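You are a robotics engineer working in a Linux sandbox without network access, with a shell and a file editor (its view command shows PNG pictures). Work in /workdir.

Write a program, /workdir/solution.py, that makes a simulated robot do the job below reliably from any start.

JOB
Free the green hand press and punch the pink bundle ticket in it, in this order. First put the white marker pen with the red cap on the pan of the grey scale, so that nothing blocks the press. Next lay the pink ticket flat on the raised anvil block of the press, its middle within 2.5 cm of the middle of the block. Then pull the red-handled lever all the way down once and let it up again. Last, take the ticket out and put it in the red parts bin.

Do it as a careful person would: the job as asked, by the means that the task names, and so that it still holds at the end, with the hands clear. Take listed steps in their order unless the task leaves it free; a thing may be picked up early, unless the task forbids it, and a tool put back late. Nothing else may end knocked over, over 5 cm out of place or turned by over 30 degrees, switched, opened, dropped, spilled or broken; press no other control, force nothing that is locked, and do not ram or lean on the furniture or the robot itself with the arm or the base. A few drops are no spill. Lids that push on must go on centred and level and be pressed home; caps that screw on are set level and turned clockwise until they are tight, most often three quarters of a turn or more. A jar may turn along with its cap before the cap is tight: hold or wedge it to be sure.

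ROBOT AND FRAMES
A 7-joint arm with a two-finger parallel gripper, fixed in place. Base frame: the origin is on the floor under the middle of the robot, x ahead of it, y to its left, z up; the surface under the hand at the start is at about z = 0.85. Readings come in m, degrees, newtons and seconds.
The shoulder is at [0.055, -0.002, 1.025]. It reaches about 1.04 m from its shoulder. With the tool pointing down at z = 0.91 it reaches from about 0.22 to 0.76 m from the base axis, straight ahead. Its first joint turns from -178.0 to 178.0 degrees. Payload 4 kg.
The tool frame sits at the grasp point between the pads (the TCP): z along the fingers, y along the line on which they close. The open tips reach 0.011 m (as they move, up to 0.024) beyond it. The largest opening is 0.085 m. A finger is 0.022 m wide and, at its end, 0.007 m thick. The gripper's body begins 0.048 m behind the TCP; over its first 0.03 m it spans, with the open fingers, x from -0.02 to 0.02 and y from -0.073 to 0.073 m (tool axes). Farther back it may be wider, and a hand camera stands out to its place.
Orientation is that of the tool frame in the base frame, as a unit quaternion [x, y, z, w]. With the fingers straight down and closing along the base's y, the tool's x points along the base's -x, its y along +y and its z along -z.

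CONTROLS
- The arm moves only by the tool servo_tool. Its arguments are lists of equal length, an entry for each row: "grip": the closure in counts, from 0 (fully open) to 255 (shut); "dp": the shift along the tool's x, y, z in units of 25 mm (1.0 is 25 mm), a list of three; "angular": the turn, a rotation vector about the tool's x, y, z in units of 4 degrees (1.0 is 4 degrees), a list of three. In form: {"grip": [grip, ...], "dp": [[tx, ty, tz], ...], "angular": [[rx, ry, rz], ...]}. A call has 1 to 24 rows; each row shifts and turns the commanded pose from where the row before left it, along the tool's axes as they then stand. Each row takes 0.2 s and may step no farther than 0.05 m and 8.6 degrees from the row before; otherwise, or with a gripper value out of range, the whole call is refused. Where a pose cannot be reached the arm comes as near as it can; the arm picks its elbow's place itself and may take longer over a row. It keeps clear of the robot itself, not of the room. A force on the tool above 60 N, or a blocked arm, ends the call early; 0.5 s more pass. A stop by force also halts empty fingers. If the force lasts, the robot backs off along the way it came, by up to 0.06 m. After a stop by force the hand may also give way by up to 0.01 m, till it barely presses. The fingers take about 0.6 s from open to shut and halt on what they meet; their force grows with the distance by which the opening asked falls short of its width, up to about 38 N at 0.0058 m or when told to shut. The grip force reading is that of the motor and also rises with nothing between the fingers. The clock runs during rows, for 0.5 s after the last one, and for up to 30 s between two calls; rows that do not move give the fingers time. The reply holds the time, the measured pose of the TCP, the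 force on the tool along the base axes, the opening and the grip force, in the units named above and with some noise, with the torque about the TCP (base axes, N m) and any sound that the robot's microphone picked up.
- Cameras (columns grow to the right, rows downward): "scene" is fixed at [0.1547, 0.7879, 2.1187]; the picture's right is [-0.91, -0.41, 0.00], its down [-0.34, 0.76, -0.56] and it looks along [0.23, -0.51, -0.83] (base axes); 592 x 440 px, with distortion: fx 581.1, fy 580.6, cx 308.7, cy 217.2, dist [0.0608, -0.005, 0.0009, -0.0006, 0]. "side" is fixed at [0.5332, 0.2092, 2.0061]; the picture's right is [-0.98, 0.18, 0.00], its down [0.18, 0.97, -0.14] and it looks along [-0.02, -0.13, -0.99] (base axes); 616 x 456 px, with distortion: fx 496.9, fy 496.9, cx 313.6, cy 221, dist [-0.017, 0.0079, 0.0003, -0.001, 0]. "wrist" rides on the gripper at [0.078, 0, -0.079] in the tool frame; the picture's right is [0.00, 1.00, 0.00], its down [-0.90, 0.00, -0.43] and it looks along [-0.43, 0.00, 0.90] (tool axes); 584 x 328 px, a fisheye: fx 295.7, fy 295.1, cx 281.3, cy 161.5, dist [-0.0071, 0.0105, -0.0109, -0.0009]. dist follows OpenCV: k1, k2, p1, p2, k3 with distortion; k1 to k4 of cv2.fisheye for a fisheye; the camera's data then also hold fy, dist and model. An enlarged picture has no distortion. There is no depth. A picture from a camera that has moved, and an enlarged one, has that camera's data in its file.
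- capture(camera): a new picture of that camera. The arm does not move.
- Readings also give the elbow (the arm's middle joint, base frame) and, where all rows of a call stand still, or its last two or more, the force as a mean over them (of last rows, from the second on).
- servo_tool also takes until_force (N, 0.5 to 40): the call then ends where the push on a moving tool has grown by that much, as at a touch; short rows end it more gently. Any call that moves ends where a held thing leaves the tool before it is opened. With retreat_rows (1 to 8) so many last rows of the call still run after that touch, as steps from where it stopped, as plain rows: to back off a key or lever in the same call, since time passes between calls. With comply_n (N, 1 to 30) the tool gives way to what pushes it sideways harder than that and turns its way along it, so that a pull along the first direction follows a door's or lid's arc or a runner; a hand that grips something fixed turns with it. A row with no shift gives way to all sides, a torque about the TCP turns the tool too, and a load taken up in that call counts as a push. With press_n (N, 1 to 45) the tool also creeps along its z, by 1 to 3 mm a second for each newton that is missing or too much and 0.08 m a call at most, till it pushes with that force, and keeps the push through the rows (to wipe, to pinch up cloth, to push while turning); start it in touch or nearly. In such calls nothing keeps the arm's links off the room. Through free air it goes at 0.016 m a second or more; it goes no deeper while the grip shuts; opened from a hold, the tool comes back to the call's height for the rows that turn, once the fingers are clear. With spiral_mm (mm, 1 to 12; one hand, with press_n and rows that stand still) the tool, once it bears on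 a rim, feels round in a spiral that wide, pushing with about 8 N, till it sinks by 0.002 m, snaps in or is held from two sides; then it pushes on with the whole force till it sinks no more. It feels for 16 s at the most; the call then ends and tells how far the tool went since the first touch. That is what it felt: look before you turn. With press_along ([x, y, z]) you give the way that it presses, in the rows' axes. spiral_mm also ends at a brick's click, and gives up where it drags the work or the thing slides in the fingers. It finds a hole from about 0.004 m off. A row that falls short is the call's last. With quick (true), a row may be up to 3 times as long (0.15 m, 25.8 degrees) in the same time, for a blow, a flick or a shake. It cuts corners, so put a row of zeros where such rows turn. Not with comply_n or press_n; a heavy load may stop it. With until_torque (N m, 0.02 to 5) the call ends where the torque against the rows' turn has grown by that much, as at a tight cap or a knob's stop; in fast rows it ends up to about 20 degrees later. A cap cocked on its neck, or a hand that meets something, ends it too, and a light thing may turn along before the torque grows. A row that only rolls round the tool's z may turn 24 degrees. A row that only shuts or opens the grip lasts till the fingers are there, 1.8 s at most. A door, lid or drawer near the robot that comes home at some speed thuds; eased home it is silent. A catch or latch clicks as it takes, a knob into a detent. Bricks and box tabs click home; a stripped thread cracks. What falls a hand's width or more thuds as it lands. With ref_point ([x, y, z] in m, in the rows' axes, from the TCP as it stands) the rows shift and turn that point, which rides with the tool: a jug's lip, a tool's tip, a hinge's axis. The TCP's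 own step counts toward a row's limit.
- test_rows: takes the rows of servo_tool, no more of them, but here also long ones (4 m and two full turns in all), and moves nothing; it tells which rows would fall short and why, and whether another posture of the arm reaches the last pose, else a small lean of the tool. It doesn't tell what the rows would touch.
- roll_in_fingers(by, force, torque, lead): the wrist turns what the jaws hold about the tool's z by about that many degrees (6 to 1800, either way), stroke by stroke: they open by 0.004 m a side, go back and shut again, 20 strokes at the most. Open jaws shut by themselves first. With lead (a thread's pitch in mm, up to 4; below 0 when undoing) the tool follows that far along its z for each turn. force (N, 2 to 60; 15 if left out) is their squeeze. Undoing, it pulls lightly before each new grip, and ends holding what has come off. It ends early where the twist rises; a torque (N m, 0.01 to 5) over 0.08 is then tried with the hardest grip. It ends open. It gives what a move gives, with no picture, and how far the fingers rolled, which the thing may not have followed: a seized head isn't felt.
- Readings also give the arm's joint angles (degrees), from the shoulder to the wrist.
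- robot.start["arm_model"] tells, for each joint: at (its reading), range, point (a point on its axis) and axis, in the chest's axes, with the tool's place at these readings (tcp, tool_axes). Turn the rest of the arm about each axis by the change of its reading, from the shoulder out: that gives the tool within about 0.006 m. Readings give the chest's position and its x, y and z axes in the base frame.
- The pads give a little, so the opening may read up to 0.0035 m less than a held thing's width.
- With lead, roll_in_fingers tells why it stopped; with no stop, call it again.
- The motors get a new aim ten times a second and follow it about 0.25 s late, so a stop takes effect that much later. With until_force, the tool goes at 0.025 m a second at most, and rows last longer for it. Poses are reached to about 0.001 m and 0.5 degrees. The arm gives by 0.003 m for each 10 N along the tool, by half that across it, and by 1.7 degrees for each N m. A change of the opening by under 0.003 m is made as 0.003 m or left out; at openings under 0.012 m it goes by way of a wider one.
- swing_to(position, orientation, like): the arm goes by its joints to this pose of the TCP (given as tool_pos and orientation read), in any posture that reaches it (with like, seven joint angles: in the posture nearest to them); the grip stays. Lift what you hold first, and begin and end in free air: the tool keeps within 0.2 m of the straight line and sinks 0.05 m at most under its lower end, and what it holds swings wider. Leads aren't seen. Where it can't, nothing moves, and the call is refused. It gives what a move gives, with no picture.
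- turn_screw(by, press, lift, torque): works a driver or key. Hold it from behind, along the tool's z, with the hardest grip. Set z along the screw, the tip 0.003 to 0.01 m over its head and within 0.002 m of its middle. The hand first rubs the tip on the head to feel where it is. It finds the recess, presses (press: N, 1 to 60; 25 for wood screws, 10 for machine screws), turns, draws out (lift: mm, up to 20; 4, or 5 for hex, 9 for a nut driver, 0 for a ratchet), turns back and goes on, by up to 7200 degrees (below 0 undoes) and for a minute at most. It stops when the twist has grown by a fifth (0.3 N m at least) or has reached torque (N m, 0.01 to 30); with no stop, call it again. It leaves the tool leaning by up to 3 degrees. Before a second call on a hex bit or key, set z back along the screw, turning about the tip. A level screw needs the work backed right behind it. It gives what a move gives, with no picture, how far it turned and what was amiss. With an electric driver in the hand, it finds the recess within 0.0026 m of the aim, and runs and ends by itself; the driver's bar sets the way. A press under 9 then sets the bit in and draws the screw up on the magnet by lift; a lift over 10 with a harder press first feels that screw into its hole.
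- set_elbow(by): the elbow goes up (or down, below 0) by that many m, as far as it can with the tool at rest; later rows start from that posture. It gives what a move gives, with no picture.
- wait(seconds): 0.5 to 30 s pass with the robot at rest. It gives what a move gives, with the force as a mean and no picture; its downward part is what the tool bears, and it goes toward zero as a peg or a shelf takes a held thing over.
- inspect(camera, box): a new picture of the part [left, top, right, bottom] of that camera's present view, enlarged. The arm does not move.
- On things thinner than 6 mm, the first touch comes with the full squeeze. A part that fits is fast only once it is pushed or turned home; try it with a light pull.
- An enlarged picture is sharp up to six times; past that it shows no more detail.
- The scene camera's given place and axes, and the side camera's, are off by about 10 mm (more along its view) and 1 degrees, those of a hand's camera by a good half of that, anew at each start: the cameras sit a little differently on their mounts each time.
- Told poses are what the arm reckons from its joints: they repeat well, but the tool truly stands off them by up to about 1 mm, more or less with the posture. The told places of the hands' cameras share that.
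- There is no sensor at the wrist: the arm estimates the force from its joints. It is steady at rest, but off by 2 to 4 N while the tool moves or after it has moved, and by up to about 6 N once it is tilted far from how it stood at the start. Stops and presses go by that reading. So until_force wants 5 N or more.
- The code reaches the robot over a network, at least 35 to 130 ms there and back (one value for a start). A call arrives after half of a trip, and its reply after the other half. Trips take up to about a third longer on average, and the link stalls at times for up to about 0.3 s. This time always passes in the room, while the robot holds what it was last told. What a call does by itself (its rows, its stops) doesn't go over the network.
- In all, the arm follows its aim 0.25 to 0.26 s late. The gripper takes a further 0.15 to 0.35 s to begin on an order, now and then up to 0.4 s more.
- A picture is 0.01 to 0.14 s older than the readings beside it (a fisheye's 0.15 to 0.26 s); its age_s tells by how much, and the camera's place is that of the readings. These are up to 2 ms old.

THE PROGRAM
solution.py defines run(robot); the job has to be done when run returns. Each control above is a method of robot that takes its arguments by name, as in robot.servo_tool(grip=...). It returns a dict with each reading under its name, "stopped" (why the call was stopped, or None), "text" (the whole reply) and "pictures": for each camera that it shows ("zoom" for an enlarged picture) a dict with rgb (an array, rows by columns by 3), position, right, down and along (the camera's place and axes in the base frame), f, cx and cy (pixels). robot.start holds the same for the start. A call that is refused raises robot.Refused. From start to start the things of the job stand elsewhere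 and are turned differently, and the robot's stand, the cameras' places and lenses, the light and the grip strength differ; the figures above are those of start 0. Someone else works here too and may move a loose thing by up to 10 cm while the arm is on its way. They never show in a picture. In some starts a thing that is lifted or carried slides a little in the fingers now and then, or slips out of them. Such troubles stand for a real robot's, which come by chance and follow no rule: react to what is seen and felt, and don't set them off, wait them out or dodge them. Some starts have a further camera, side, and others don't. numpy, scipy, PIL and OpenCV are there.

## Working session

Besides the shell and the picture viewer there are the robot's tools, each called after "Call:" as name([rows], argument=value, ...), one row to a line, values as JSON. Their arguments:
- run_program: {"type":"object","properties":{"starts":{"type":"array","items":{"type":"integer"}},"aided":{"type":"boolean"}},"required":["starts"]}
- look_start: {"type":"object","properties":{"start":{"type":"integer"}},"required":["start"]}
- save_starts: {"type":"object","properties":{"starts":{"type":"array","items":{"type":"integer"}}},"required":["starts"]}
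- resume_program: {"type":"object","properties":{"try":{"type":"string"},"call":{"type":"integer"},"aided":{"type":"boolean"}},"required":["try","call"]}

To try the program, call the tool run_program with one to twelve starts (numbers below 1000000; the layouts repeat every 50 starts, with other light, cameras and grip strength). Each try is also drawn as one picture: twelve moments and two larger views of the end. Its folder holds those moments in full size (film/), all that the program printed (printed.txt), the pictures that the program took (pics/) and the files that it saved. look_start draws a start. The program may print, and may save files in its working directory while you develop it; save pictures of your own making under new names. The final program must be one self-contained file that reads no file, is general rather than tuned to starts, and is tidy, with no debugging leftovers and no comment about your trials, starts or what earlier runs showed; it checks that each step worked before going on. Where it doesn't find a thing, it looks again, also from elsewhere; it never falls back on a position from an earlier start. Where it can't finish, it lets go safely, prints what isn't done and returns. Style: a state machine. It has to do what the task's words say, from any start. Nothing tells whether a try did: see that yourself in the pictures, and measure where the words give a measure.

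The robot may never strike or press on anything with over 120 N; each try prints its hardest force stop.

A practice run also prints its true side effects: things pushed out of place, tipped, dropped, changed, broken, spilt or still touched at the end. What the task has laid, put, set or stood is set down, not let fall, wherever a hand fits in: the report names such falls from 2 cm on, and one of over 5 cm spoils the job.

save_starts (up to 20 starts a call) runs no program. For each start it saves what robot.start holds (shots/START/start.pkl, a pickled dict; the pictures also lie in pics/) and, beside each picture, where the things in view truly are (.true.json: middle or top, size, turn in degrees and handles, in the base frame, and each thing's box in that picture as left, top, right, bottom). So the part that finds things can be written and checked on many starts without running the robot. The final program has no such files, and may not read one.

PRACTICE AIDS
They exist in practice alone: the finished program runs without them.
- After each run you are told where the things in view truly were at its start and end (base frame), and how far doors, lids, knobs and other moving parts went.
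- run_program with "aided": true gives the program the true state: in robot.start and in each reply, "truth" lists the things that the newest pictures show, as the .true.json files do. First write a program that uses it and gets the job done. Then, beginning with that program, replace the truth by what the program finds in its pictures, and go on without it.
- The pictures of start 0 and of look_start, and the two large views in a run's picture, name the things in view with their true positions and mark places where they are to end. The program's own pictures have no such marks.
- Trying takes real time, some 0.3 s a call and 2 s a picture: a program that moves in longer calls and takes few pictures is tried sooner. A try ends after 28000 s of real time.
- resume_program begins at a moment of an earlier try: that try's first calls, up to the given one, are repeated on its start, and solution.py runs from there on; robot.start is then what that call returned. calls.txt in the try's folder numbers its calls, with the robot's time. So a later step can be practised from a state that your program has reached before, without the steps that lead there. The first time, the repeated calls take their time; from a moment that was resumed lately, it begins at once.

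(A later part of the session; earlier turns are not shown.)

```bash
cd /workdir && cat src/30_sight.py
```

```text
# ---------------------------------------------------------------- pictures

def ramp(value, no, yes):
    """Runs from -1 at `no` to 1 at `yes`."""
    return np.clip(2 * (value - no) / (yes - no) - 1, -1, 1)


def all_of(*scores):
    return np.minimum.reduce(scores)


class Picture:
    """A picture as colour scores (1 for yes, -1 for no, NaN where hidden), with its camera."""

    def __init__(self, data, camera, casts, hiding_balls=()):
        """`casts` gathers the camera's colour cast, as the bench's wood shows it in each picture."""
        self.camera = camera
        self.fisheye = data.get("model") == "fisheye"
        self.focal = np.array([data["f"], data.get("fy", data["f"])])
        self.centre = np.array([data["cx"], data["cy"]])
        self.distortion = np.array(data.get("dist", np.zeros(5)))
        rgb = cv2.GaussianBlur(np.float32(data["rgb"]), (0, 0), 0.7)
        logs = np.log(rgb + 8)
        blue = logs[..., 2] - logs[..., 1]
        warm = logs[..., 0] - logs[..., 1] + 0.42 * blue  # on wood, alike in shade and glare
        lit = (np.abs(warm - 0.1) < 0.15) & (rgb[..., 0] > 60)
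        yellowest = np.percentile(blue[lit], 3) if lit.mean() > 0.2 else 0
        if yellowest < -0.2:
            wood = lit & (blue < yellowest + 0.08)
            casts.append((np.median(warm[wood]) - 0.085, 0.8 * (yellowest + 0.38)))
        cast = np.float32(np.median(casts or [(0, 0)], axis=0))
        warm, blue = warm - cast[0], blue - cast[1]
        pink = all_of(ramp(warm, 0.0, 0.08), ramp(blue - 0.2 * np.minimum(warm, 0.3), -0.07, 0.07))
        self.scores = {
            "green": all_of(ramp(warm, 0.02, -0.18), ramp(blue, 0.14, 0.02)),
            "grey": all_of(ramp(np.abs(warm + 0.02), 0.1, 0.02), ramp(blue, -0.2, -0.05)),
            "red": all_of(ramp(warm, 0.15, 0.55), ramp(blue, 0.14, 0.04)),
            "pink": np.maximum(pink, 0.6 * ramp(rgb[..., ::2].min(axis=2), 225, 250) - 0.4),
            "wood": all_of(ramp(np.abs(warm - 0.085), 0.11, 0.03), ramp(blue, 0.06, -0.04))}
        hidden = np.uint8(rgb.max(axis=2) < 5)
        for *centre, radius in hiding_balls:
            size = self.focal[0] * (radius + 0.004) / np.linalg.norm(centre - camera[:3, 3])
            pixel = self.project(np.array(centre))
            if np.abs(pixel).max() < 2000:
                cv2.circle(hidden, np.round(pixel).astype(int).tolist(), int(1.1 * size), 1, -1)
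        for score in self.scores.values():
            score[hidden > 0] = np.nan

    def project(self, points, camera=None):
        x, y, z = np.moveaxis(carry(inv(self.camera if camera is None else camera), points), -1, 0)
        k = self.distortion
        if self.fisheye:
            radius = np.hypot(x, y) + 1e-9
            angle = np.arctan2(radius, z)
            bend = np.polyval([*k[::-1], 1], np.minimum(angle, 1.3) ** 2)
            plane = np.stack([x, y], -1) * (angle * bend / radius)[..., None]
        else:
            x, y = x / np.maximum(z, 1e-3), y / np.maximum(z, 1e-3)
            square = np.minimum(x * x + y * y, 1)
            bend = np.polyval([k[4], k[1], k[0], 1], square) + 2 * (k[2] * y + k[3] * x)
            plane = np.stack([x * bend + k[3] * square, y * bend + k[2] * square], -1)
        return plane * self.focal + self.centre

    def sample(self, colour, pixels):
        """The colour's score at a two-dimensional array of pixels."""
        return cv2.remap(self.scores[colour], np.float32(np.clip(pixels, -9, 9999)), None,
                         cv2.INTER_LINEAR, borderValue=np.nan)


# ---------------------------------------------------------------- finding things by their shapes

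def corners(block, rounding=0.0):
    """Corner points of a block whose upright edges may be rounded."""
    low, high = np.array(block)
    arc = np.radians(np.linspace(0, 90, 5 if rounding else 1))
    inset = rounding * (1 - np.column_stack([np.cos(arc), np.sin(arc)]))
    ring = np.vstack([(low + high)[:2] / 2 + sign * ((high - low)[:2] / 2 - inset)
                      for sign in product((-1, 1), (-1, 1))])
    return np.array([(*point, z) for point in ring for z in (low[2], high[2])])


def pebble(block, radius):
    """Points at the corners of a block all of whose edges are rounded."""
    low, high = np.array(block)
    ball = unit([d for d in product((-1, 0, 1), repeat=3) if any(d)])
    return (corners((low + radius, high - radius))[:, None] + radius * ball).reshape(-1, 3)


def rod(block, radius):
    """Points round the two ends of a cylinder that is as long in x as the block."""
    return np.array([(x, radius * np.cos(a), radius * np.sin(a))
                     for x, *_ in block for a in np.radians(range(0, 360, 20))])


def patch(block, margin=0.0):
    """Points spread over a block's top or, with a margin, over a band that wide round it."""
    (x0, y0, _), (x1, y1, z) = block
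    x, y = np.meshgrid(np.arange(x0 - margin + 0.001, x1 + margin, 0.002),
                       np.arange(y0 - margin + 0.001, y1 + margin, 0.002))
    keep = ((x0 < x) & (x < x1) & (y0 < y) & (y < y1)) != (margin > 0)
    return np.column_stack([x[keep], y[keep], np.full(keep.sum(), z)])


# How far x, y, z and the turns about them may be off a first guess.
LEVEL = 0.03, 0.03, 0, 0, 0, 10
ANY_WAY = 0.03, 0.03, 0.02, 15, 15, 10
MOUNT_PLAY = 0.004, 0.004, 0.008, 0.45, 0.45, 0.45

# The shares are those of the outline that can show, and of that part which lies on an edge.
Fit = namedtuple("Fit", "pose shown matched correction")


class Shape:
    """How a thing looks: the convex parts that have its colour, and coloured level patches.

    A patch is (colour, weight, points); a weight under zero means that the colour is absent.
    The thing is sought at `heights` over the bench, and fitted from each of its `stances`.
    """

    def __init__(self, name, colour, parts, patches, cell, least_match, period=360,
                 heights=(0,), stances=(np.eye(4),), freedom=LEVEL):
        self.name, self.colour, self.parts, self.patches = name, colour, parts, patches
        self.cell, self.least_match, self.period = cell, least_match, period
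        self.heights, self.stances, self.freedom = heights, stances, freedom

    def find(self, pictures, around, radius):
        """The fit of the thing within `radius` of a point, or None if it is not there."""
        guesses = [self.search(pictures, np.array([*around[:2], BENCH_Z + height]), radius)
                   for height in self.heights]
        fits = [self.fit(pictures, pose @ stance, self.freedom, 4 * self.cell)
                for pose, score in guesses if score > 0.3 for stance in self.stances]
        return max(filter(self.convinces, fits), key=lambda fit: fit.matched, default=None)

    def convinces(self, fit):
        return fit.shown > 0.3 and fit.matched > self.least_match

    def search(self, pictures, around, radius):
        """The level pose near a point and at its height that suits the patches best; its score."""
        pad = int(max(np.hypot(*points.T[:2]).max() for *_, points in self.patches) / self.cell) + 2
        reach = int(radius / self.cell) + pad
        cells = np.moveaxis(np.indices((2 * reach + 1,) * 2) - reach, 0, -1)
        grid = around + self.cell * np.dstack([cells, 0 * cells[..., 0]])
        layers = []
        for colour, _, points in self.patches:
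            seen = [p.sample(colour, p.project(grid + points[0, 2] * Z)) for p in pictures]
            layers.append(np.nansum(seen, axis=0) / len(pictures))
        within = np.hypot(*cells.T) <= reach - pad
        edges = (np.arange(-pad, pad + 2) - 0.5) * self.cell
        pose, score = None, -np.inf
        for yaw in np.arange(0, self.period, 7.5):
            total = 0
            for layer, (_, weight, points) in zip(layers, self.patches):
                kernel = np.histogram2d(*carry(turn(Z, yaw), points).T[:2], [edges, edges])[0]
                total += cv2.filter2D(layer, -1, kernel * weight / len(points))
            total = np.where(within, total, -np.inf)
            if total.max() > score:
                place = grid[np.unravel_index(total.argmax(), total.shape)]
                pose, score = shift(place) @ turn(Z, yaw), total.max()
        return pose, score

    def outline(self, pose, eye):
        """Points of the silhouette as seen from above, and its direction at each of them."""
        def flatten(points):
            rays = carry(pose, points) - eye
            return rays[:, :2] / np.maximum(-rays[:, 2:], 0.01)

        hulls = [ConvexHull(flatten(part)) for part in self.parts]
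        points, directions = [], []
        for part, hull in zip(self.parts, hulls):
            ring = part[hull.vertices]
            for a, b in zip(ring, np.roll(ring, -1, axis=0)):
                count = max(1, round(np.linalg.norm(b - a) / self.cell))
                points.append(a + np.outer(np.arange(count) + 0.5, b - a) / count)
                directions.append(np.tile(unit(b - a), (count, 1)))
        points, directions = np.vstack(points), np.vstack(directions)
        flat = np.column_stack([flatten(points), np.ones(len(points))])
        outer = np.all([(flat @ hull.equations.T).max(axis=1) > -1e-6 for hull in hulls], axis=0)
        return points[outer], directions[outer]

    def edges(self, picture, camera, pose, reach):
        """Pairs points of the outline with colour edges up to `reach` metres beside them.

        Gives the points, the outline's normals, where the edges are, and how many of how many
        points can show.
        """
        points, directions = self.outline(pose, camera[:3, 3])
        pixels = picture.project(carry(pose, points), camera)
        tangents = picture.project(carry(pose, points + 1e-4 * directions), camera) - pixels
        normals = unit(tangents[:, ::-1] * (-1, 1))
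        span = max(3.0, reach * picture.focal[0] / np.linalg.norm(pose[:3, 3] - camera[:3, 3]))
        steps = np.arange(-span - 2, span + 2.1, 0.25)
        profiles = picture.sample(self.colour, pixels[:, None] + steps[:, None] * normals[:, None])
        drops = -10 * ndimage.gaussian_filter1d(profiles, 4, axis=1, order=1, truncate=2.5)
        shown = np.isfinite(drops[:, len(steps) // 2])
        drops = np.nan_to_num(drops)
        best = np.argmax(drops * (1 - 0.3 * (steps / span) ** 2), axis=1)
        found = shown & (drops[np.arange(len(best)), best] > 0.5) & (np.abs(steps[best]) < span)
        targets = pixels + steps[best, None] * normals
        return points[found], normals[found], targets[found], shown.sum(), len(points)

    def fit(self, pictures, guess, freedom, reach=0.015, camera_freedom=np.zeros(6)):
        """Moves the guess till its outline lies on the pictures' edges.

        With a camera freedom the pictures' cameras are corrected too, all alike. Blur makes a
        coloured area look a little larger or smaller; that swell is fitted as well.
        """
        spread = np.array([*freedom, *camera_freedom, 1.0])
        free = spread > 0

        def unpack(scaled):
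            values = np.zeros(len(spread))
            values[free] = scaled * spread[free]
            moved = shift(values[:3]) @ guess @ turn(values[3:6], 1)
            return moved, shift(values[6:9]) @ turn(values[9:12], 1), values[12]

        def misses(scaled, pairings):
            pose, correction, swell = unpack(scaled)
            return np.concatenate([
                np.sum((picture.project(carry(pose, points), picture.camera @ correction)
                        - targets) * normals, axis=1) + swell
                for picture, (points, normals, targets, *_) in zip(pictures, pairings)])

        scaled = np.zeros(free.sum())
        for share, tolerance in ((1, 3), (0.6, 2), (0.3, 1), (0.15, 0.7), (0.15, 0.7)):
            pose, correction, _ = unpack(scaled)
            pairings = [self.edges(p, p.camera @ correction, pose, share * reach) for p in pictures]
            for _ in range(3):
                now = misses(scaled, pairings)
                slopes = np.column_stack([(misses(scaled + 1e-3 * step, pairings) - now) / 1e-3
                                          for step in np.eye(len(scaled))])
                weighted = slopes.T / (tolerance ** 2 + now ** 2) / 4
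                scaled -= np.linalg.solve(weighted @ slopes + np.eye(len(scaled)),
                                          weighted @ now + scaled)
        pose, correction, _ = unpack(scaled)
        shown, total = np.sum([pairing[3:] for pairing in pairings], axis=0)
        matched = np.sum(np.abs(misses(scaled, pairings)) < 1.5)
        return Fit(pose, shown / total, matched / max(shown, 1), correction)


def bin_walls():
    """The bin's side walls, back wall and low front wall."""
    (x, y), z, t = BIN_HALF, BIN_HEIGHT, BIN_FLOOR
    return [((-x, -y, 0), (x, t - y, z)), ((-x, y - t, 0), (x, y, z)),
            ((-x, -y, 0), (t - x, y, z)), ((x - t, -y, 0), (x, y, BIN_FRONT))]


BOTH_WAYS = np.eye(4), turn(Z, 180)
PRESS = Shape(
    "press", "green", [pebble(block, 0.004) for block in (PRESS_BASE, PRESS_ANVIL, *PRESS_CHEEKS)],
    [("green", 1, patch(PRESS_BASE)), ("green", -0.5, patch(PRESS_BASE, 0.015))],
    cell=0.005, least_match=0.45, period=180, stances=BOTH_WAYS)
SCALE = Shape(
    "scale", "grey", [corners(SCALE_BODY, 0.016)],
    [("grey", 0.6, patch(SCALE_BODY)), ("grey", -0.6, patch(SCALE_BODY, 0.015)),
     ("green", 0.3, patch(SCALE_DISPLAY))],
    cell=0.006, least_match=0.6)
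BIN = Shape(
    "bin", "red", [corners(block) for block in (BIN_BOTTOM, *bin_walls())],
    [("red", 0.4, patch(BIN_BOTTOM)), ("red", 0.8, patch(BIN_BLOCK)),
     ("red", -0.2, patch(BIN_BLOCK, 0.02))],
    cell=0.008, least_match=0.6, period=180, stances=BOTH_WAYS)
TICKET = Shape(
    "ticket", "pink", [corners(TICKET_BLOCK)],
    [("pink", 1, patch(TICKET_BLOCK)), ("pink", -0.5, patch(TICKET_BLOCK, 0.012))],
    cell=0.004, least_match=0.5, period=180, heights=(0.001, ANVIL_TOP), freedom=ANY_WAY)
PEN = Shape(
    "pen", "red", [rod(PEN_CAP, 0.009), rod(PEN_PLUG, 0.008)],
    [("red", 0.4, patch(PEN_CAP)), ("grey", 0.4, patch(PEN_BODY)), ("red", 0.3, patch(PEN_PLUG)),
     ("red", -0.2, patch(PEN_CAP, 0.008)), ("red", -0.2, patch(PEN_PLUG, 0.008))],
    cell=0.003, least_match=0.4, heights=(PEN_RADIUS, PAN_MIDDLE[2] + PEN_RADIUS, PEN_WEDGED),
    stances=(np.eye(4), turn(Y, -13)), freedom=(0.02, 0.02, 0.02, 0, 15, 10))


class Eyes:
    """Takes pictures, and keeps what is known of the cameras."""

    def __init__(self, robot, arm):
        self.robot, self.arm = robot, arm
        pictures = robot.start["pictures"]
        self.fixed = sorted(set(pictures) - {"wrist"})
        self.mount = inv(arm.pose) @ self.camera_of(pictures["wrist"])
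        self.correction = np.eye(4)
        self.casts = {name: [] for name in pictures}

    @staticmethod
    def camera_of(data):
        return frame(data["position"], data["along"], data["right"])

    def take(self, name="wrist"):
        data = self.robot.capture(camera=name)["pictures"][name]
        camera, balls = self.camera_of(data), self.arm.balls()
        if name != "wrist":
            return Picture(data, camera, self.casts[name])
        balls = np.delete(balls, np.s_[len(finger_balls(0)):len(hand_balls(0))], axis=0)
        return Picture(data, camera @ self.correction, self.casts[name],
                       np.column_stack([carry(self.arm.pose, balls[:, :3]), balls[:, 3]]))

    def calibrate(self, pictures, press):
        """Fits the press and the way the hand's camera sits to pictures from several sides."""
        fit = PRESS.fit(pictures, press, LEVEL, 0.015, MOUNT_PLAY)
        if not PRESS.convinces(fit):
            raise Trouble("the pictures of the press do not agree")
        self.correction = self.correction @ fit.correction
        for picture in pictures:
            picture.camera = picture.camera @ fit.correction
        return fit.pose


# ---------------------------------------------------------------- the bench top

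class Bench:
    """Map of the bench in the press frame: its edges, and where it is bare."""

    CELL, LOW, HIGH = 0.002, np.array([-0.5, -0.9]), np.array([0.4, 0.35])

    def __init__(self, press, pictures):
        xs, ys = (np.arange(a, b, self.CELL) for a, b in zip(self.LOW, self.HIGH))
        self.cells = np.dstack(np.meshgrid(xs, ys, 0.0, indexing="ij"))
        self.points = carry(press, self.cells)
        self.bare = np.zeros(self.cells.shape[:2])
        wood = np.nansum([self._note(picture) for picture in pictures], axis=0)
        leftward = wood[(-0.28 < xs) & (xs < -0.07)].sum(axis=0) * (ys > 0)
        forward = wood[:, (-0.25 < ys) & (ys < 0.05)].sum(axis=1) * (xs < -0.1)
        self.left = ys[np.cumsum(leftward).argmax()] + self.CELL / 2
        self.front = xs[np.cumsum(forward).argmin()] + self.CELL / 2
        if not (0.06 < self.left < 0.3 and -0.48 < self.front < -0.2):
            raise Trouble("the bench's edges do not show")
        self.free = None
        self.update()

    def _note(self, picture):
        """Lets a picture vote on the cells that it shows from well above; newer votes count more."""
        pixels = picture.project(self.points)
        steep = unit(picture.camera[:3, 3] - self.points)[..., 2] > 0.55
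        ticket = steep & ndimage.binary_dilation(picture.sample("pink", pixels) > 0, iterations=2)
        wood = np.where(steep & ~ticket, picture.sample("wood", pixels), np.nan)
        self.bare = np.where(np.isnan(wood), self.bare + 0.01 * ticket, 0.6 * self.bare + wood)
        return wood

    def update(self, *pictures):
        for picture in pictures:
            self._note(picture)
        taken = ndimage.binary_opening((self.bare <= 0) & (self.inside(self.cells) > 0.008),
                                       iterations=2)
        taken |= (np.abs(self.cells) < PRESS_BASE[1]).all(axis=-1)
        self.free = self.CELL * (ndimage.distance_transform_edt(~taken)
                                 - ndimage.distance_transform_edt(taken) - 1)

    def distance(self, x, y):
        """Distance from the nearest thing that stands on the bench."""
        cells = [(x - self.LOW[0]) / self.CELL, (y - self.LOW[1]) / self.CELL]
        return ndimage.map_coordinates(self.free, cells, order=1, mode="nearest")

    def inside(self, places):
        """Distance inward from the bench's left or front edge."""
        return np.minimum(self.left - places[..., 1], places[..., 0] - self.front)
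```

```bash
cd /workdir && cat src/40_slide.py src/50_job.py
```

```text
# ---------------------------------------------------------------- sliding the ticket

UPRIGHT_REACH = 0.62


class SlidePlan:
    """Ways to slide the ticket round obstacles; a place is (x, y, yaw) in the press frame."""

    CELL = np.array([0.005, 0.005, 7.5])
    MOVES = [(x, y, 0) for x in (-1, 0, 1) for y in (-1, 0, 1) if x or y] + [(0, 0, -1), (0, 0, 1)]

    def __init__(self, bench, start, goal, shoulder):
        self.bench, self.goal = bench, np.array(goal)
        low = np.minimum(start, goal)[:2] - 0.16
        high = np.maximum(start, goal)[:2] + 0.16
        below = np.ceil((self.goal[:2] - low) / self.CELL[:2]).astype(int)
        self.origin = self.goal - self.CELL * (*below, 0)
        self.shape = (*np.ceil((high - self.origin[:2]) / self.CELL[:2]).astype(int), 24)
        places = self.origin + self.CELL * np.moveaxis(np.indices(self.shape), 0, -1)
        free = self.clearance(places)
        toll = 1 + (0.015 / (np.maximum(free, 0) + 0.003)) ** 2 + 4e4 * np.maximum(-free, 0)
        toll += 300 * (bench.inside(places) < 0.012)
        toll[[0, -1]] = toll[:, [0, -1]] = np.inf
        far = np.linalg.norm(places[..., :2] - shoulder[:2], axis=-1) > UPRIGHT_REACH + 0.03
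        self.tolls = {move: toll * (3 + 60 * far if move[2] else np.hypot(*move[:2]))
                      for move in self.MOVES}
        self.cost = np.full(self.shape, np.inf)
        self.cost[below[0], below[1], 0] = 0
        while True:
            before = self.cost.copy()
            for move in self.MOVES:
                onward = np.roll(self.cost, np.negative(move), (0, 1, 2))
                np.minimum(self.cost, onward + self.tolls[move], out=self.cost)
            if np.array_equal(before, self.cost):
                break

    def clearance(self, places):
        """Free distance round the ticket's outline at each place."""
        cos, sin = np.cos(np.radians(places[..., 2])), np.sin(np.radians(places[..., 2]))
        outline = [(x, y) for x in (-1, 1) for y in np.linspace(-1, 1, 13)]
        outline += [(x, y) for y in (-1, 1) for x in np.linspace(-0.75, 0.75, 7)]
        least = np.inf
        for x, y in outline * TICKET_HALF:
            least = np.minimum(least, self.bench.distance(places[..., 0] + cos * x - sin * y,
                                                          places[..., 1] + sin * x + cos * y))
        return least

    def covers(self, place):
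        cell = (place - self.origin)[:2] / self.CELL[:2]
        return np.all((cell > 8) & (cell < np.array(self.shape[:2]) - 9))

    def path(self, place):
        """Places from this one to the goal."""
        cell = np.round((place - self.origin) / self.CELL).astype(int)
        places = [place]
        while self.cost[tuple(cell % self.shape)] > 0:
            cell = cell + min(self.MOVES, key=lambda move: self.tolls[move][tuple(cell % self.shape)]
                              + self.cost[tuple((cell + move) % self.shape)])
            places.append(self.origin + self.CELL * cell)
        if len(places) == 1:
            places.append(self.origin + self.CELL * cell)
        return np.array(places)

    def next_stop(self, place):
        """The farthest place on the path that one straight, slipping drag can safely aim for."""
        path = self.path(place)
        narrowest = np.minimum.accumulate(self.clearance(path))
        shares = np.linspace(0.1, 1, 10)
        for index in range(len(path) - 1, 2, -1):
            change = path[index] - place
            distance, angle = np.hypot(*change[:2]), abs(change[2])
            if angle > 24 or distance > (0.05 if angle > 4 else 0.13):
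                continue
            free = self.clearance(place + shares[:, None] * change)
            stray = shares * (0.15 * distance + 0.0004 * angle)
            if free.min() > min(narrowest[index], 0.015) - 0.002 and np.all(free > stray - 0.002):
                return path[index]
        return path[min(2, len(path) - 1)]


# ---------------------------------------------------------------- the job

class State(Enum):
    FIND_PRESS = auto()
    SURVEY = auto()
    FIND_PEN = auto()
    PICK_PEN = auto()
    PLACE_PEN = auto()
    FIND_TICKET = auto()
    FREE_TICKET = auto()
    SLIDE_TICKET = auto()
    PINCH_TICKET = auto()
    LAY_TICKET = auto()
    PULL_LEVER = auto()
    BIN_TICKET = auto()
    RECOVER = auto()
    GIVE_UP = auto()
    DONE = auto()


ROBOT_POLE = (-0.075, 0.145, 0.7), (-0.025, 0.195, 2.2)
LOW_CLUTTER, TALL_CLUTTER, SURVEYED = 0.06, 0.21, 0.47
SWEEP = (-0.17, -0.05), (-0.15, -0.35), (0.1, -0.45), (0.12, -0.18), (-0.1, -0.65)
OVERHANG = 0.044
PINCH_DEPTH, PINCH_TILT, PINCH_OPENING = 0.036, 15, 0.05
LAY_PLACE = -0.027, 0.012
VISITS = 12

PEN_BALLS = np.array([(x, 0, 0, PEN_RADIUS) for x in np.linspace(-0.06, 0.06, 9)])
TICKET_BALLS = np.array([(*TICKET_HALF * (x, y), 0, 0.001)
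                         for x in (-1, 0, 1) for y in np.linspace(-1, 1, 5)])


class Job:
    """The state machine: each state has a method of its name that returns the next state."""

    def __init__(self, robot):
        self.arm = Arm(robot)
        self.eyes = Eyes(robot, self.arm)
        self.press = self.bench = self.scale = self.bin = self.pen = self.ticket = None
        self.held = self.in_hand = None
        self.way_out = []
        self.pen_placed = self.punched = self.binned = False

    def run(self):
        state, visits = State.FIND_PRESS, Counter()
        while state is not State.DONE:
            visits[state] += 1
            if visits[state] > VISITS:
                state = State.GIVE_UP
            try:
                state = getattr(self, state.name.lower())()
            except (Trouble, self.arm.robot.Refused) as trouble:
                print(f"{state.name}: {trouble}")
                state = State.DONE if state is State.GIVE_UP else State.RECOVER
        for done, step in ((self.pen_placed, "the pen is not on the scale's pan"),
                           (self.punched, "the ticket is not punched"),
                           (self.binned, "the ticket is not in the bin")):
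            if not done:
                print("Not done:", step)

    # ------------------------------------------------------------ getting about

    def room(self, clutter=LOW_CLUTTER, lever=True, into_bin=False):
        """What to keep off. The bench far from the press is taken to hold tall things."""
        front, left, back, stout = inv(self.press)[0, 3] + 0.2, 1.0, 0.26, 0.045
        if self.bench:
            front, left, stout = self.bench.front, self.bench.left, 0.014
        blocks = [PRESS_BASE, PRESS_ANVIL, *PRESS_CHEEKS, ((front, -2, -1), (2, left, 0)),
                  ((front, -2, -1), (2, -0.05, clutter))]
        if not into_bin:
            blocks.append(((front, -2, 0), (2, -SURVEYED, TALL_CLUTTER)))
        placed = [(np.eye(4), ROBOT_POLE)]
        if lever:
            placed.append((self.press @ lever_pose(0),
                           ((0, -stout, -stout), (LEVER_LENGTH + stout - 0.014, stout, stout))))
        if self.bin is not None:
            back = max(back, carry(inv(self.press) @ self.bin, corners(BIN_BLOCK))[:, 0].max())
            placed += [(self.bin, block) for block in (round_bin() if into_bin else [BIN_BLOCK])]
        blocks.append(((back, -2, 0), (2, 2, 2)))
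        return Room(placed + [(self.press, block) for block in blocks])

    def place_of(self, pose):
        local = inv(self.press) @ pose
        return np.array([local[0, 3], local[1, 3], wrap(yaw_of(local))])

    def pose_at(self, place, height=0.0):
        return self.press @ level(*place, height)

    def begin(self, routines, room, balls, preferences=0.0, enough=0.02):
        """Picks one of the hand paths and travels to where it begins; gives its index."""
        index, joints = self.arm.choose(routines, room, balls, np.array(preferences), enough)
        first = routines[index][0]
        way = np.array(subdivide([self.arm.pose, first], 0.02, 7))
        free = room.hand_clearance(way, self.arm.balls())
        if (len(way) < 10 and np.abs(joints - self.arm.joints).max() < 25
                and free.min() > min(0.03, *free[[0, -1]]) - 0.002):
            self.arm.move(first)
        else:
            self.arm.travel(joints, self.room())
        return index

    def back_out(self):
        """Leaves a tight place the way that was noted on going in."""
        while self.way_out:
            self.arm.move(self.way_out.pop(0), step=0.02, slack=0.02)

    # ------------------------------------------------------------ looking

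    def look_at(self, target, distance, leans, sides, headings, elsewhere=False):
        """Brings the hand's camera over a point and takes a picture.

        The camera stands toward one of `sides`, and the fingers lie toward one of `headings`
        from it; both are bearings in the press frame. The first of the leans is liked best.
        """
        poses, preferences = [], []
        now = self.arm.pose @ self.eyes.mount
        for lean, side, heading in product(leans, sides, headings):
            along = (self.press @ turn(Z, side) @ turn(Y, lean))[:3, :3] @ -Z
            down = (self.press @ turn(Z, heading))[:3, 0]
            camera = frame(target - distance * along, along, np.cross(down, along))
            way, spin = gap(camera, now)
            if (lean or side == sides[0]) and (way > 0.07 or not elsewhere):
                poses.append([camera @ inv(self.eyes.mount)])
                preferences.append(-abs(lean - leans[0]) / 60 - spin / 300)
        self.begin(poses, self.room(), self.arm.balls(), preferences, enough=0.05)
        return self.eyes.take()

    def view(self, shape, target, elsewhere):
        """A picture of a thing from where nothing stands in the way."""
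        x, y, _ = carry(inv(self.press), target)
        if np.hypot(x, y) < 0.12:
            return self.look_at(target, 0.27, (30, 40, 20), (180, 150, 210), (0, -30, 30), elsewhere)
        distance = 0.42 if shape is BIN or self.in_bin(target) else 0.33
        return self.look_at(target, distance, (0, 15, 30), range(0, 360, 60), range(0, 360, 45),
                            elsewhere)

    def hints(self, shape, last):
        """Places to look at: where the thing was, where a fixed camera sees it, the whole bench."""
        if last is not None:
            yield last[:3, 3]
        for place in SWEEP:
            for name in self.eyes.fixed:
                fit = shape.find([self.eyes.take(name)], carry(self.press, (-0.05, -0.3, 0)), 0.55)
                if fit:
                    yield fit.pose[:3, 3]
                    break
            yield carry(self.press, (*place, 0))

    def locate(self, shape, last):
        """Measures a thing with the hand's camera; gives its pose and the picture."""
        elsewhere = False
        for target in self.hints(shape, last):
            for _ in range(3):
                try:
                    picture = self.view(shape, target, elsewhere)
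                except Unreachable:
                    break
                fit = shape.find([picture], target, 0.3)
                elsewhere = fit is None or gap(fit.pose, shift(target))[0] < 0.07
                if fit is None:
                    break
                if elsewhere and fit.shown > 0.55:
                    return fit.pose, picture
                target = fit.pose[:3, 3]
        raise Trouble(f"the {shape.name} is nowhere to be seen")

    def confirm(self, shape, pose, picture):
        """The pose as the picture shows it, if the thing still lies about there; else None."""
        fit = shape.fit([picture], pose, LEVEL, 0.012)
        return fit.pose if shape.convinces(fit) and gap(fit.pose, pose)[0] < 0.015 else None

    def in_bin(self, point):
        return self.bin is not None and np.all(np.abs(carry(inv(self.bin), point)) < BIN_BLOCK[1])

    def on_pan(self, pen):
        x, y, z = carry(inv(self.scale), pen[:3, 3]) - PAN_MIDDLE
        return max(abs(x), abs(y)) < PAN_HALF - 0.03 and abs(z - PEN_RADIUS) < 0.012

    # ------------------------------------------------------------ holding

    def close_on(self, shape, in_hand, balls, widths, rows=2):
        """Shuts the fingers and makes sure that they hold something of the expected width."""
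        self.arm.grip(0.0, rows)
        if not widths[0] < self.arm.width < widths[1]:
            raise Trouble(f"the fingers did not get the {shape.name}")
        self.held, self.in_hand = shape, in_hand
        self.arm.load = np.column_stack([carry(in_hand, balls[:, :3]), balls[:, 3]])

    def check_hold(self):
        if self.arm.load is None or self.arm.width < 0.0008:
            self.arm.load = None
            raise Trouble(f"the {self.held.name} is no longer in the fingers")

    def let_go(self, opening, rows):
        self.held = self.arm.load = None
        self.arm.opening = max(self.arm.width - 0.003, 0)
        self.arm.grip(opening, rows)

    # ------------------------------------------------------------ states: the lie of the land

    def find_press(self):
        """Seeks the press with each camera, lifting and turning the arm between tries."""
        self.arm.grip(FULL_OPENING)
        aloft = shift(0.15 * Z) @ self.arm.pose
        for bearing in (None, 0, 35, -35, -70):
            if bearing is not None:
                self.arm.follow([turn(Z, bearing) @ aloft])
            for name in (*self.eyes.fixed, "wrist"):
                picture = self.eyes.take(name)
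                fit = PRESS.find([picture], (0.25, 0), 0.85)
                if fit:
                    faces_robot = inv(fit.pose)[0, 3] < 0
                    self.press = fit.pose if faces_robot else fit.pose @ turn(Z, 180)
                    fit = BIN.find([picture], self.press[:3, 3], 0.75)
                    self.bin = fit and fit.pose
                    return State.SURVEY
        print("The press is nowhere to be seen.")
        return State.GIVE_UP

    def survey(self):
        """Looks at the press from three sides, then measures the bench and what is on it."""
        views, leeway = [], np.array([0, -15, 15])
        for target, side, heading in (((-0.07, 0.02), 165, 0), ((-0.03, -0.05), 255, 90),
                                      ((-0.12, -0.11), 210, 170)):
            views.append(self.look_at(carry(self.press, (*target, 0)), 0.35, (25, 35),
                                      side + leeway, heading + leeway))
            if len(views) == 1:
                fit = PRESS.find(views, self.press[:3, 3], 0.1)
                if fit is None:
                    raise Trouble("the hand's camera does not see the press")
                self.press = fit.pose @ turn(Z, 180 * (fit.pose[:3, 0] @ self.press[:3, 0] < 0))
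        self.press = self.eyes.calibrate(views, self.press)
        self.bench = Bench(self.press, views)
        pen = PEN.find(views, self.press[:3, 3], 0.15)
        scale = SCALE.find(views[-1:], carry(self.press, (-0.15, -0.3, 0)), 0.3)
        self.scale = scale.pose if scale and scale.shown > 0.6 else self.locate(SCALE, None)[0]
< truncated lines 318-366 >
...k_out()
        self.check_hold()
        return State.PLACE_PEN

    def place_pen(self):
        """Lowers the pen, corner to corner, onto the middle of the pan."""
        rests = [shift(PAN_MIDDLE + PEN_RADIUS * Z) @ turn(Z, yaw) @ inv(self.in_hand)
                 for yaw in (45, 135, 225, 315)]
        routines = [[shift(up * Z) @ self.scale @ rest for up in (0.09, 0.02)] for rest in rests]
        rest = rests[self.begin(routines, self.room(0), self.arm.balls())]
        self.check_hold()
        scale = self.confirm(SCALE, self.scale, self.eyes.take())
        if scale is None:
            self.scale = self.locate(SCALE, self.scale)[0]
            return State.PLACE_PEN
        self.scale, tool = scale, scale @ rest
        self.way_out = [shift(0.09 * Z) @ tool]
        self.arm.move(shift(0.025 * Z) @ tool, step=0.02)
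        if not self.arm.touch(shift(-0.012 * Z) @ tool):
            raise Trouble("the pen did not meet the pan")
        self.check_hold()
        self.let_go(0.036, 5)
        self.pen = tool @ self.in_hand
        self.back_out()
        fit = PEN.find([self.eyes.take()], self.pen[:3, 3], 0.05)
        self.pen_placed = fit is not None and self.on_pan(fit.pose)
        if not self.pen_placed:
            return State.FIND_PEN
        return State.FIND_PEN if self.binned else State.FIND_TICKET

    # ------------------------------------------------------------ states: the ticket

    def find_ticket(self):
        """Sees where the ticket is and how it lies, and chooses what comes next by that."""
        self.arm.grip(FULL_OPENING)
        self.ticket, picture = self.locate(TICKET, self.ticket)
        if self.in_bin(self.ticket[:3, 3]):
            self.binned = True
            return State.FIND_PEN if self.punched else State.GIVE_UP
        self.bench.update(picture)
        place, height = self.place_of(self.ticket), self.ticket[2, 3] - BENCH_Z
        on_anvil = height > ANVIL_TOP / 2 and np.linalg.norm(place[:2] - ANVIL_MIDDLE) < 0.06
        support = ANVIL_TOP * on_anvil + TICKET_THICKNESS / 2
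        if tilt_of(self.ticket) > 6 or abs(height - support) > 0.011:
            return State.FREE_TICKET
        self.ticket = TICKET.fit([picture], self.pose_at(place, support), LEVEL).pose
        if not on_anvil:
            return State.SLIDE_TICKET
        off_middle = np.linalg.norm(self.place_of(self.ticket)[:2] - ANVIL_MIDDLE)
        return State.PULL_LEVER if off_middle < 0.021 and not self.punched else State.PINCH_TICKET

    def free_ticket(self):
        raise Trouble("the ticket does not lie flat")

    def slide_ticket(self):
        """Drags the ticket with the fingertips till one end overhangs the bench's left edge."""
        goal = (PRESS_BASE[0][0] - 0.08, self.bench.left + OVERHANG - TICKET_HALF[1], 0.0)
        place, shoulder = self.place_of(self.ticket), carry(inv(self.press), self.arm.shoulder)
        plan = SlidePlan(self.bench, place, goal, shoulder)
        path = plan.path(place)
        routines = [[self.over(self.pose_at(p, 0.05), flip) for p in (*path[::6], path[-1])]
                    for flip in (180, 0)]
        flip = (180, 0)[self.begin(routines, self.room(0), hand_balls(0.05), (1, 0))]
        for _ in range(30):
            picture = self.eyes.take()
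            guess, score = TICKET.search([picture], self.ticket[:3, 3], 0.06)
            fit = TICKET.fit([picture], guess, LEVEL)
            seen = self.place_of(fit.pose)
            seen[2] = place[2] + wrap(seen[2] - place[2])
            if score < 0.3 or not TICKET.convinces(fit) or not plan.covers(seen):
                return State.FIND_TICKET
            self.ticket = fit.pose
            if abs(seen[0] - goal[0]) < 0.015 and abs(seen[1] - goal[1]) < 0.004 \
                    and -7 < wrap(seen[2]) < 4:
                return State.PINCH_TICKET
            place = plan.next_stop(seen)
            self.drag(seen, place, flip)
            self.ticket = self.pose_at(place, TICKET_THICKNESS / 2)
        raise Trouble("the ticket does not slide to the edge")

    def over(self, spot, flip, opening=0.0):
        """Tool pose with the fingertips on a level spot; shut fingers lean in to reach far."""
        outward = (spot[:3, 3] - self.arm.shoulder) * (1, 1, 0)
        lean = np.clip(190 * (np.linalg.norm(outward) - UPRIGHT_REACH), 0, 30) * (opening == 0)
        tool = spot @ turn(X, 180) @ turn(Z, flip)
        tool[:3, :3] = turn(np.cross(unit(outward), Z), lean)[:3, :3] @ tool[:3, :3]
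        return tool @ shift(-fingertip(opening) * Z)

    def drag(self, start, stop, flip):
        """One drag: by shut fingers, or by wide open ones if the ticket has to turn.

        The ticket lags behind the fingertips, so they begin behind its middle and go a little
        farther than it should.
        """
        change = (inv(self.pose_at(start)) @ self.pose_at(stop))[:2, 3]
        spin = stop[2] - start[2]
        opening = 0.08 if abs(spin) > 3.5 else 0.0
        slack, most = TICKET_HALF - (0.018, opening / 2 + 0.014), np.array([0.003, 0.003, 8])
        seat = np.clip(-0.25 * change, -slack, slack)
        if not opening and self.bench.inside(stop) < 0.04:
            seat[1] = min(seat[1], -0.015 * np.cos(np.radians(stop[2])))
        lead = np.clip((0.1, 0.1, 0.3) * np.array([*change, spin]), -most, most)
        seat = shift(*seat, TICKET_THICKNESS)
        self.rub(self.over(self.pose_at(start) @ seat, flip, opening),
                 self.over(self.pose_at(stop) @ level(*lead, 0) @ seat, flip, opening), opening)
        self.arm.move(self.over(self.pose_at(stop, 0.05), flip), slack=0.02)

    def rub(self, down, end, opening):
        """Sets the fingertips down at one pose and presses lightly while they go to another."""
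        self.arm.opening = opening
        self.arm.move(shift(0.04 * Z) @ down)
        self.way_out = [shift(0.06 * Z) @ down]
        self.arm.move(shift(0.012 * Z) @ down, step=0.012)
        if not self.arm.touch(shift(-0.008 * Z) @ down):
            raise Trouble("the fingertips did not meet the ticket")
        end = shift((self.arm.aim[2, 3] - down[2, 3]) * Z) @ end
        self.arm.follow([end], step=0.005 if opening else 0.008, degrees=3, settle=3,
                        press_n=8, press_along=(-down[2, :3]).tolist())
        self.arm.aim, self.way_out = self.arm.pose, []
        self.arm.move(shift(0.03 * Z) @ self.arm.pose, slack=0.02)

    def pinch_ticket(self):
        """Gets one finger under an overhanging end; shutting tips the ticket up about its far edge."""
        on_anvil = self.ticket[2, 3] > BENCH_Z + ANVIL_TOP / 2
        ticket = self.pose_at(self.place_of(self.ticket), self.ticket[2, 3] - BENCH_Z)
        routines, holds, preferences = [], [], []
        for end, inset in product((1, -1), (0.009, 0.006, 0.003)):
            tcp = PINCH_DEPTH - fingertip(0) - TICKET_HALF[0], end * (TICKET_HALF[1] - inset), 0
            holds.append(inv(frame(tcp, X, -end * Y)))
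            tool = tipped(ticket) @ inv(holds[-1])
            near = shift(carry(ticket, (-0.055, 0.005 * end, 0)) - ticket[:3, 3]) @ tool
            hover = shift(carry(ticket, (-0.085, 0.015 * end, 0.08)) - ticket[:3, 3]) @ tool
            routines.append([hover, near, tool])
            preferences.append(end / 2 + 100 * inset)
        self.arm.grip(PINCH_OPENING)
        index = self.begin(routines, self.room(0), hand_balls(PINCH_OPENING), preferences, 0.005)
        hover, near, tool = routines[index]
        self.way_out = [hover]
        self.arm.move(near, step=0.02)
        self.way_out = [near, hover]
        self.arm.move(tool, step=0.008)
        self.close_on(TICKET, holds[index], TICKET_BALLS, (0.0008, 0.005), rows=12)
        way = ([(0, 0, 0.006), (-0.04, 0, 0.01), (-0.14, 0, 0.04)] if on_anvil
               else [(0, 0, 0.025), (0, -0.07, 0.06)])
        self.way_out = [shift(self.press[:3, :3] @ step) @ tool for step in way]
        self.back_out()
        self.check_hold()
        return State.BIN_TICKET if self.punched else State.LAY_TICKET

    def lay_ticket(self):
        """Sets the ticket's far edge on the anvil; opening the fingers lowers the rest of it."""
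        end = -np.sign(self.arm.pose[:3, 0] @ self.press[:3, 1])
        ticket = self.pose_at((LAY_PLACE[0], end * LAY_PLACE[1], 0), ANVIL_TOP + TICKET_THICKNESS / 2)

        def hand(*offset):
            return shift(self.press[:3, :3] @ offset) @ tipped(ticket) @ inv(self.in_hand)

        ready = hand(-0.11, 0, 0.02)
        self.begin([[ready, hand(0, 0, 0.008)]], self.room(0), WRIST_BALLS)
        self.way_out = [ready]
        self.arm.move(hand(-0.03, 0, 0.008), step=0.02)
        self.arm.move(hand(0, 0, 0.008), step=0.008)
        self.arm.move(hand(0, 0, 0.001), step=0.003)
        self.check_hold()
        self.let_go(PINCH_OPENING, 9)
        self.ticket = ticket
        self.way_out = [hand(-0.06, 0.008 * end, 0.001), hand(-0.1, 0.008 * end, 0.08)]
        self.back_out()
        return State.FIND_TICKET

    def pull_lever(self):
        """Takes the handle from the side, follows its arc till it stops, and brings it back up."""
        def hand(pulled, flip):
            grasp = frame((LEVER_GRIP, -0.005, 0), Y, -X) @ turn(Z, flip)
            return self.press @ lever_pose(pulled) @ grasp

        def pulled():
            x, _, z = carry(inv(self.press @ lever_pose(0)), self.arm.pose[:3, 3])
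            return np.degrees(np.arctan2(z, x))

        self.arm.grip(0.07)
        routines = [[hand(0, flip) @ shift(-0.09 * Z), *(hand(a, flip) for a in range(0, 56, 11))]
                    for flip in (0, 180)]
        flip = 180 * self.begin(routines, self.room(0, lever=False), hand_balls(0.03))
        self.way_out = [hand(0, flip) @ shift(-0.09 * Z)]
        self.arm.move(hand(0, flip), step=0.02)
        self.arm.grip(0.0)
        if not 0.02 < self.arm.width < 0.034:
            raise Trouble("the fingers did not get the lever's handle")
        asked = LEVER_TRAVEL - 2.5
        stopped = self.arm.follow([hand(a, flip) for a in np.linspace(2.5, asked, 21)])
        while not stopped and asked < LEVER_TRAVEL + 10:
            before = pulled()
            asked += max(1.0, LEVER_TRAVEL - 1 - before)
            stopped = self.arm.follow([hand(asked, flip)], step=0.008)
            if before > LEVER_TRAVEL - 2 and pulled() - before < 0.4:
                break
        self.punched = pulled() > LEVER_TRAVEL - 3
        self.arm.follow([hand(a, flip) for a in np.linspace(pulled(), 0, 22)])
        self.arm.grip(0.07)
        self.back_out()
        if not self.punched:
            raise Trouble("the lever did not go all the way down")
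        return State.FIND_TICKET

    def bin_ticket(self):
        """Stands the ticket on the bin's floor, leaning, and lets it tip over."""
        drops, routines, preferences = [], [], []
        for yaw, lean, pitch, across, along in product(
                (0, 180), (-20, -12, 12, 20), (0, 8, -8), (0.02, 0.035, 0.05), (-0.025, 0, 0.025)):
            rise = BIN_FLOOR + TICKET_HALF[1] * np.sin(np.radians(abs(pitch)))
            edge = turn(Z, yaw) @ shift(along, np.sign(lean) * across, rise)
            middle = edge @ turn(X, 180 + lean) @ turn(Y, pitch) @ shift(-TICKET_HALF[0] * Z)
            drops.append(middle @ shift(-self.in_hand[:3, 3]))
            hover = self.bin @ drops[-1] @ shift(-0.2 * Z)
            routines.append([hover @ shift(0.04, 0, -0.06) @ turn(Y, 17), hover, self.bin @ drops[-1]])
            preferences.append(abs(lean) / 60 - abs(pitch) / 16 - 8 * abs(along))
        balls = np.vstack([hand_balls(0.028), self.arm.load])
        drop = drops[self.begin(routines, self.room(0, into_bin=True), balls, preferences, 0.015)]
        self.check_hold()
        pose = self.confirm(BIN, self.bin, self.eyes.take())
        if pose is None:
            self.bin = self.locate(BIN, self.bin)[0]
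            return State.BIN_TICKET
        self.bin, tool = pose, pose @ drop
        self.arm.move(tool @ shift(-0.2 * Z))
        self.way_out = [tool @ shift(-0.2 * Z)]
        self.arm.move(tool @ shift(-0.12 * Z), step=0.025)
        if not self.arm.touch(tool @ shift(0.02 * Z)):
            raise Trouble("the ticket did not meet the bin's floor")
        if gap(self.arm.pose, tool)[0] > 0.035:
            raise Trouble("something is in the way into the bin")
        self.let_go(0.028, 6)
        self.ticket = self.bin
        self.back_out()
        return State.FIND_TICKET

    # ------------------------------------------------------------ states: trouble

    def recover(self):
        """Gets the hand clear, and takes the job up again from what is still in it."""
        if self.arm.load is None:
            if self.held:
                below = level(*(self.arm.pose @ self.in_hand)[:2, 3], 0)
                self.pen, self.ticket = (below, self.ticket) if self.held is PEN else (self.pen, below)
            self.held = None
            self.arm.grip(max(self.arm.width + 0.02, PINCH_OPENING))
        self.back_out()
        if self.bench is None or self.scale is None or self.bin is None:
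            return State.FIND_PRESS if self.bench is None else State.SURVEY
        if self.held is PEN:
            return State.PLACE_PEN
        if self.held is TICKET:
            return State.BIN_TICKET if self.punched else State.LAY_TICKET
        return State.FIND_TICKET if self.pen_placed and not self.binned else State.FIND_PEN

    def give_up(self):
        """Sets down what the hand holds on bare bench, and lifts the hand clear."""
        self.back_out()
        if self.arm.load is not None:
            spots = [(x, y) for x in np.arange(-0.26, -0.15, 0.03) for y in np.arange(-0.2, 0.05, 0.03)]
            spot = max(spots, key=lambda spot: self.bench.distance(*np.transpose([spot]))[0])
            routines = [[self.over(self.pose_at((*spot, 0), height), flip) for height in (0.15, 0.06)]
                        for flip in range(0, 360, 45)]
            hover = routines[self.begin(routines, self.room(0), self.arm.balls())][0]
            self.arm.touch(shift(-0.16 * Z) @ hover)
            self.let_go(0.04, 6)
            self.arm.move(hover)
        return State.DONE


def tipped(ticket):
    """The ticket's pose once it is tipped up about its far edge."""
    return ticket @ shift(TICKET_HALF[0] * X) @ turn(Y, PINCH_TILT) @ shift(-TICKET_HALF[0] * X)


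def round_bin():
    """Blocks for the bin's walls, and for the unknown things that may stand round it."""
    (x, y), blocks = BIN_HALF, []
    for inset, outer, height in ((0.005, 0.03, BIN_HEIGHT), (-0.03, 0.25, TALL_CLUTTER)):
        a, b, c, d = x - inset, y - inset, x + outer, y + outer
        blocks += [((a, -d, 0), (c, d, height)), ((-c, -d, 0), (-a, d, height)),
                   ((-c, b, 0), (c, d, height)), ((-c, -d, 0), (c, -b, height))]
    return blocks


def run(robot):
    Job(robot).run()
```

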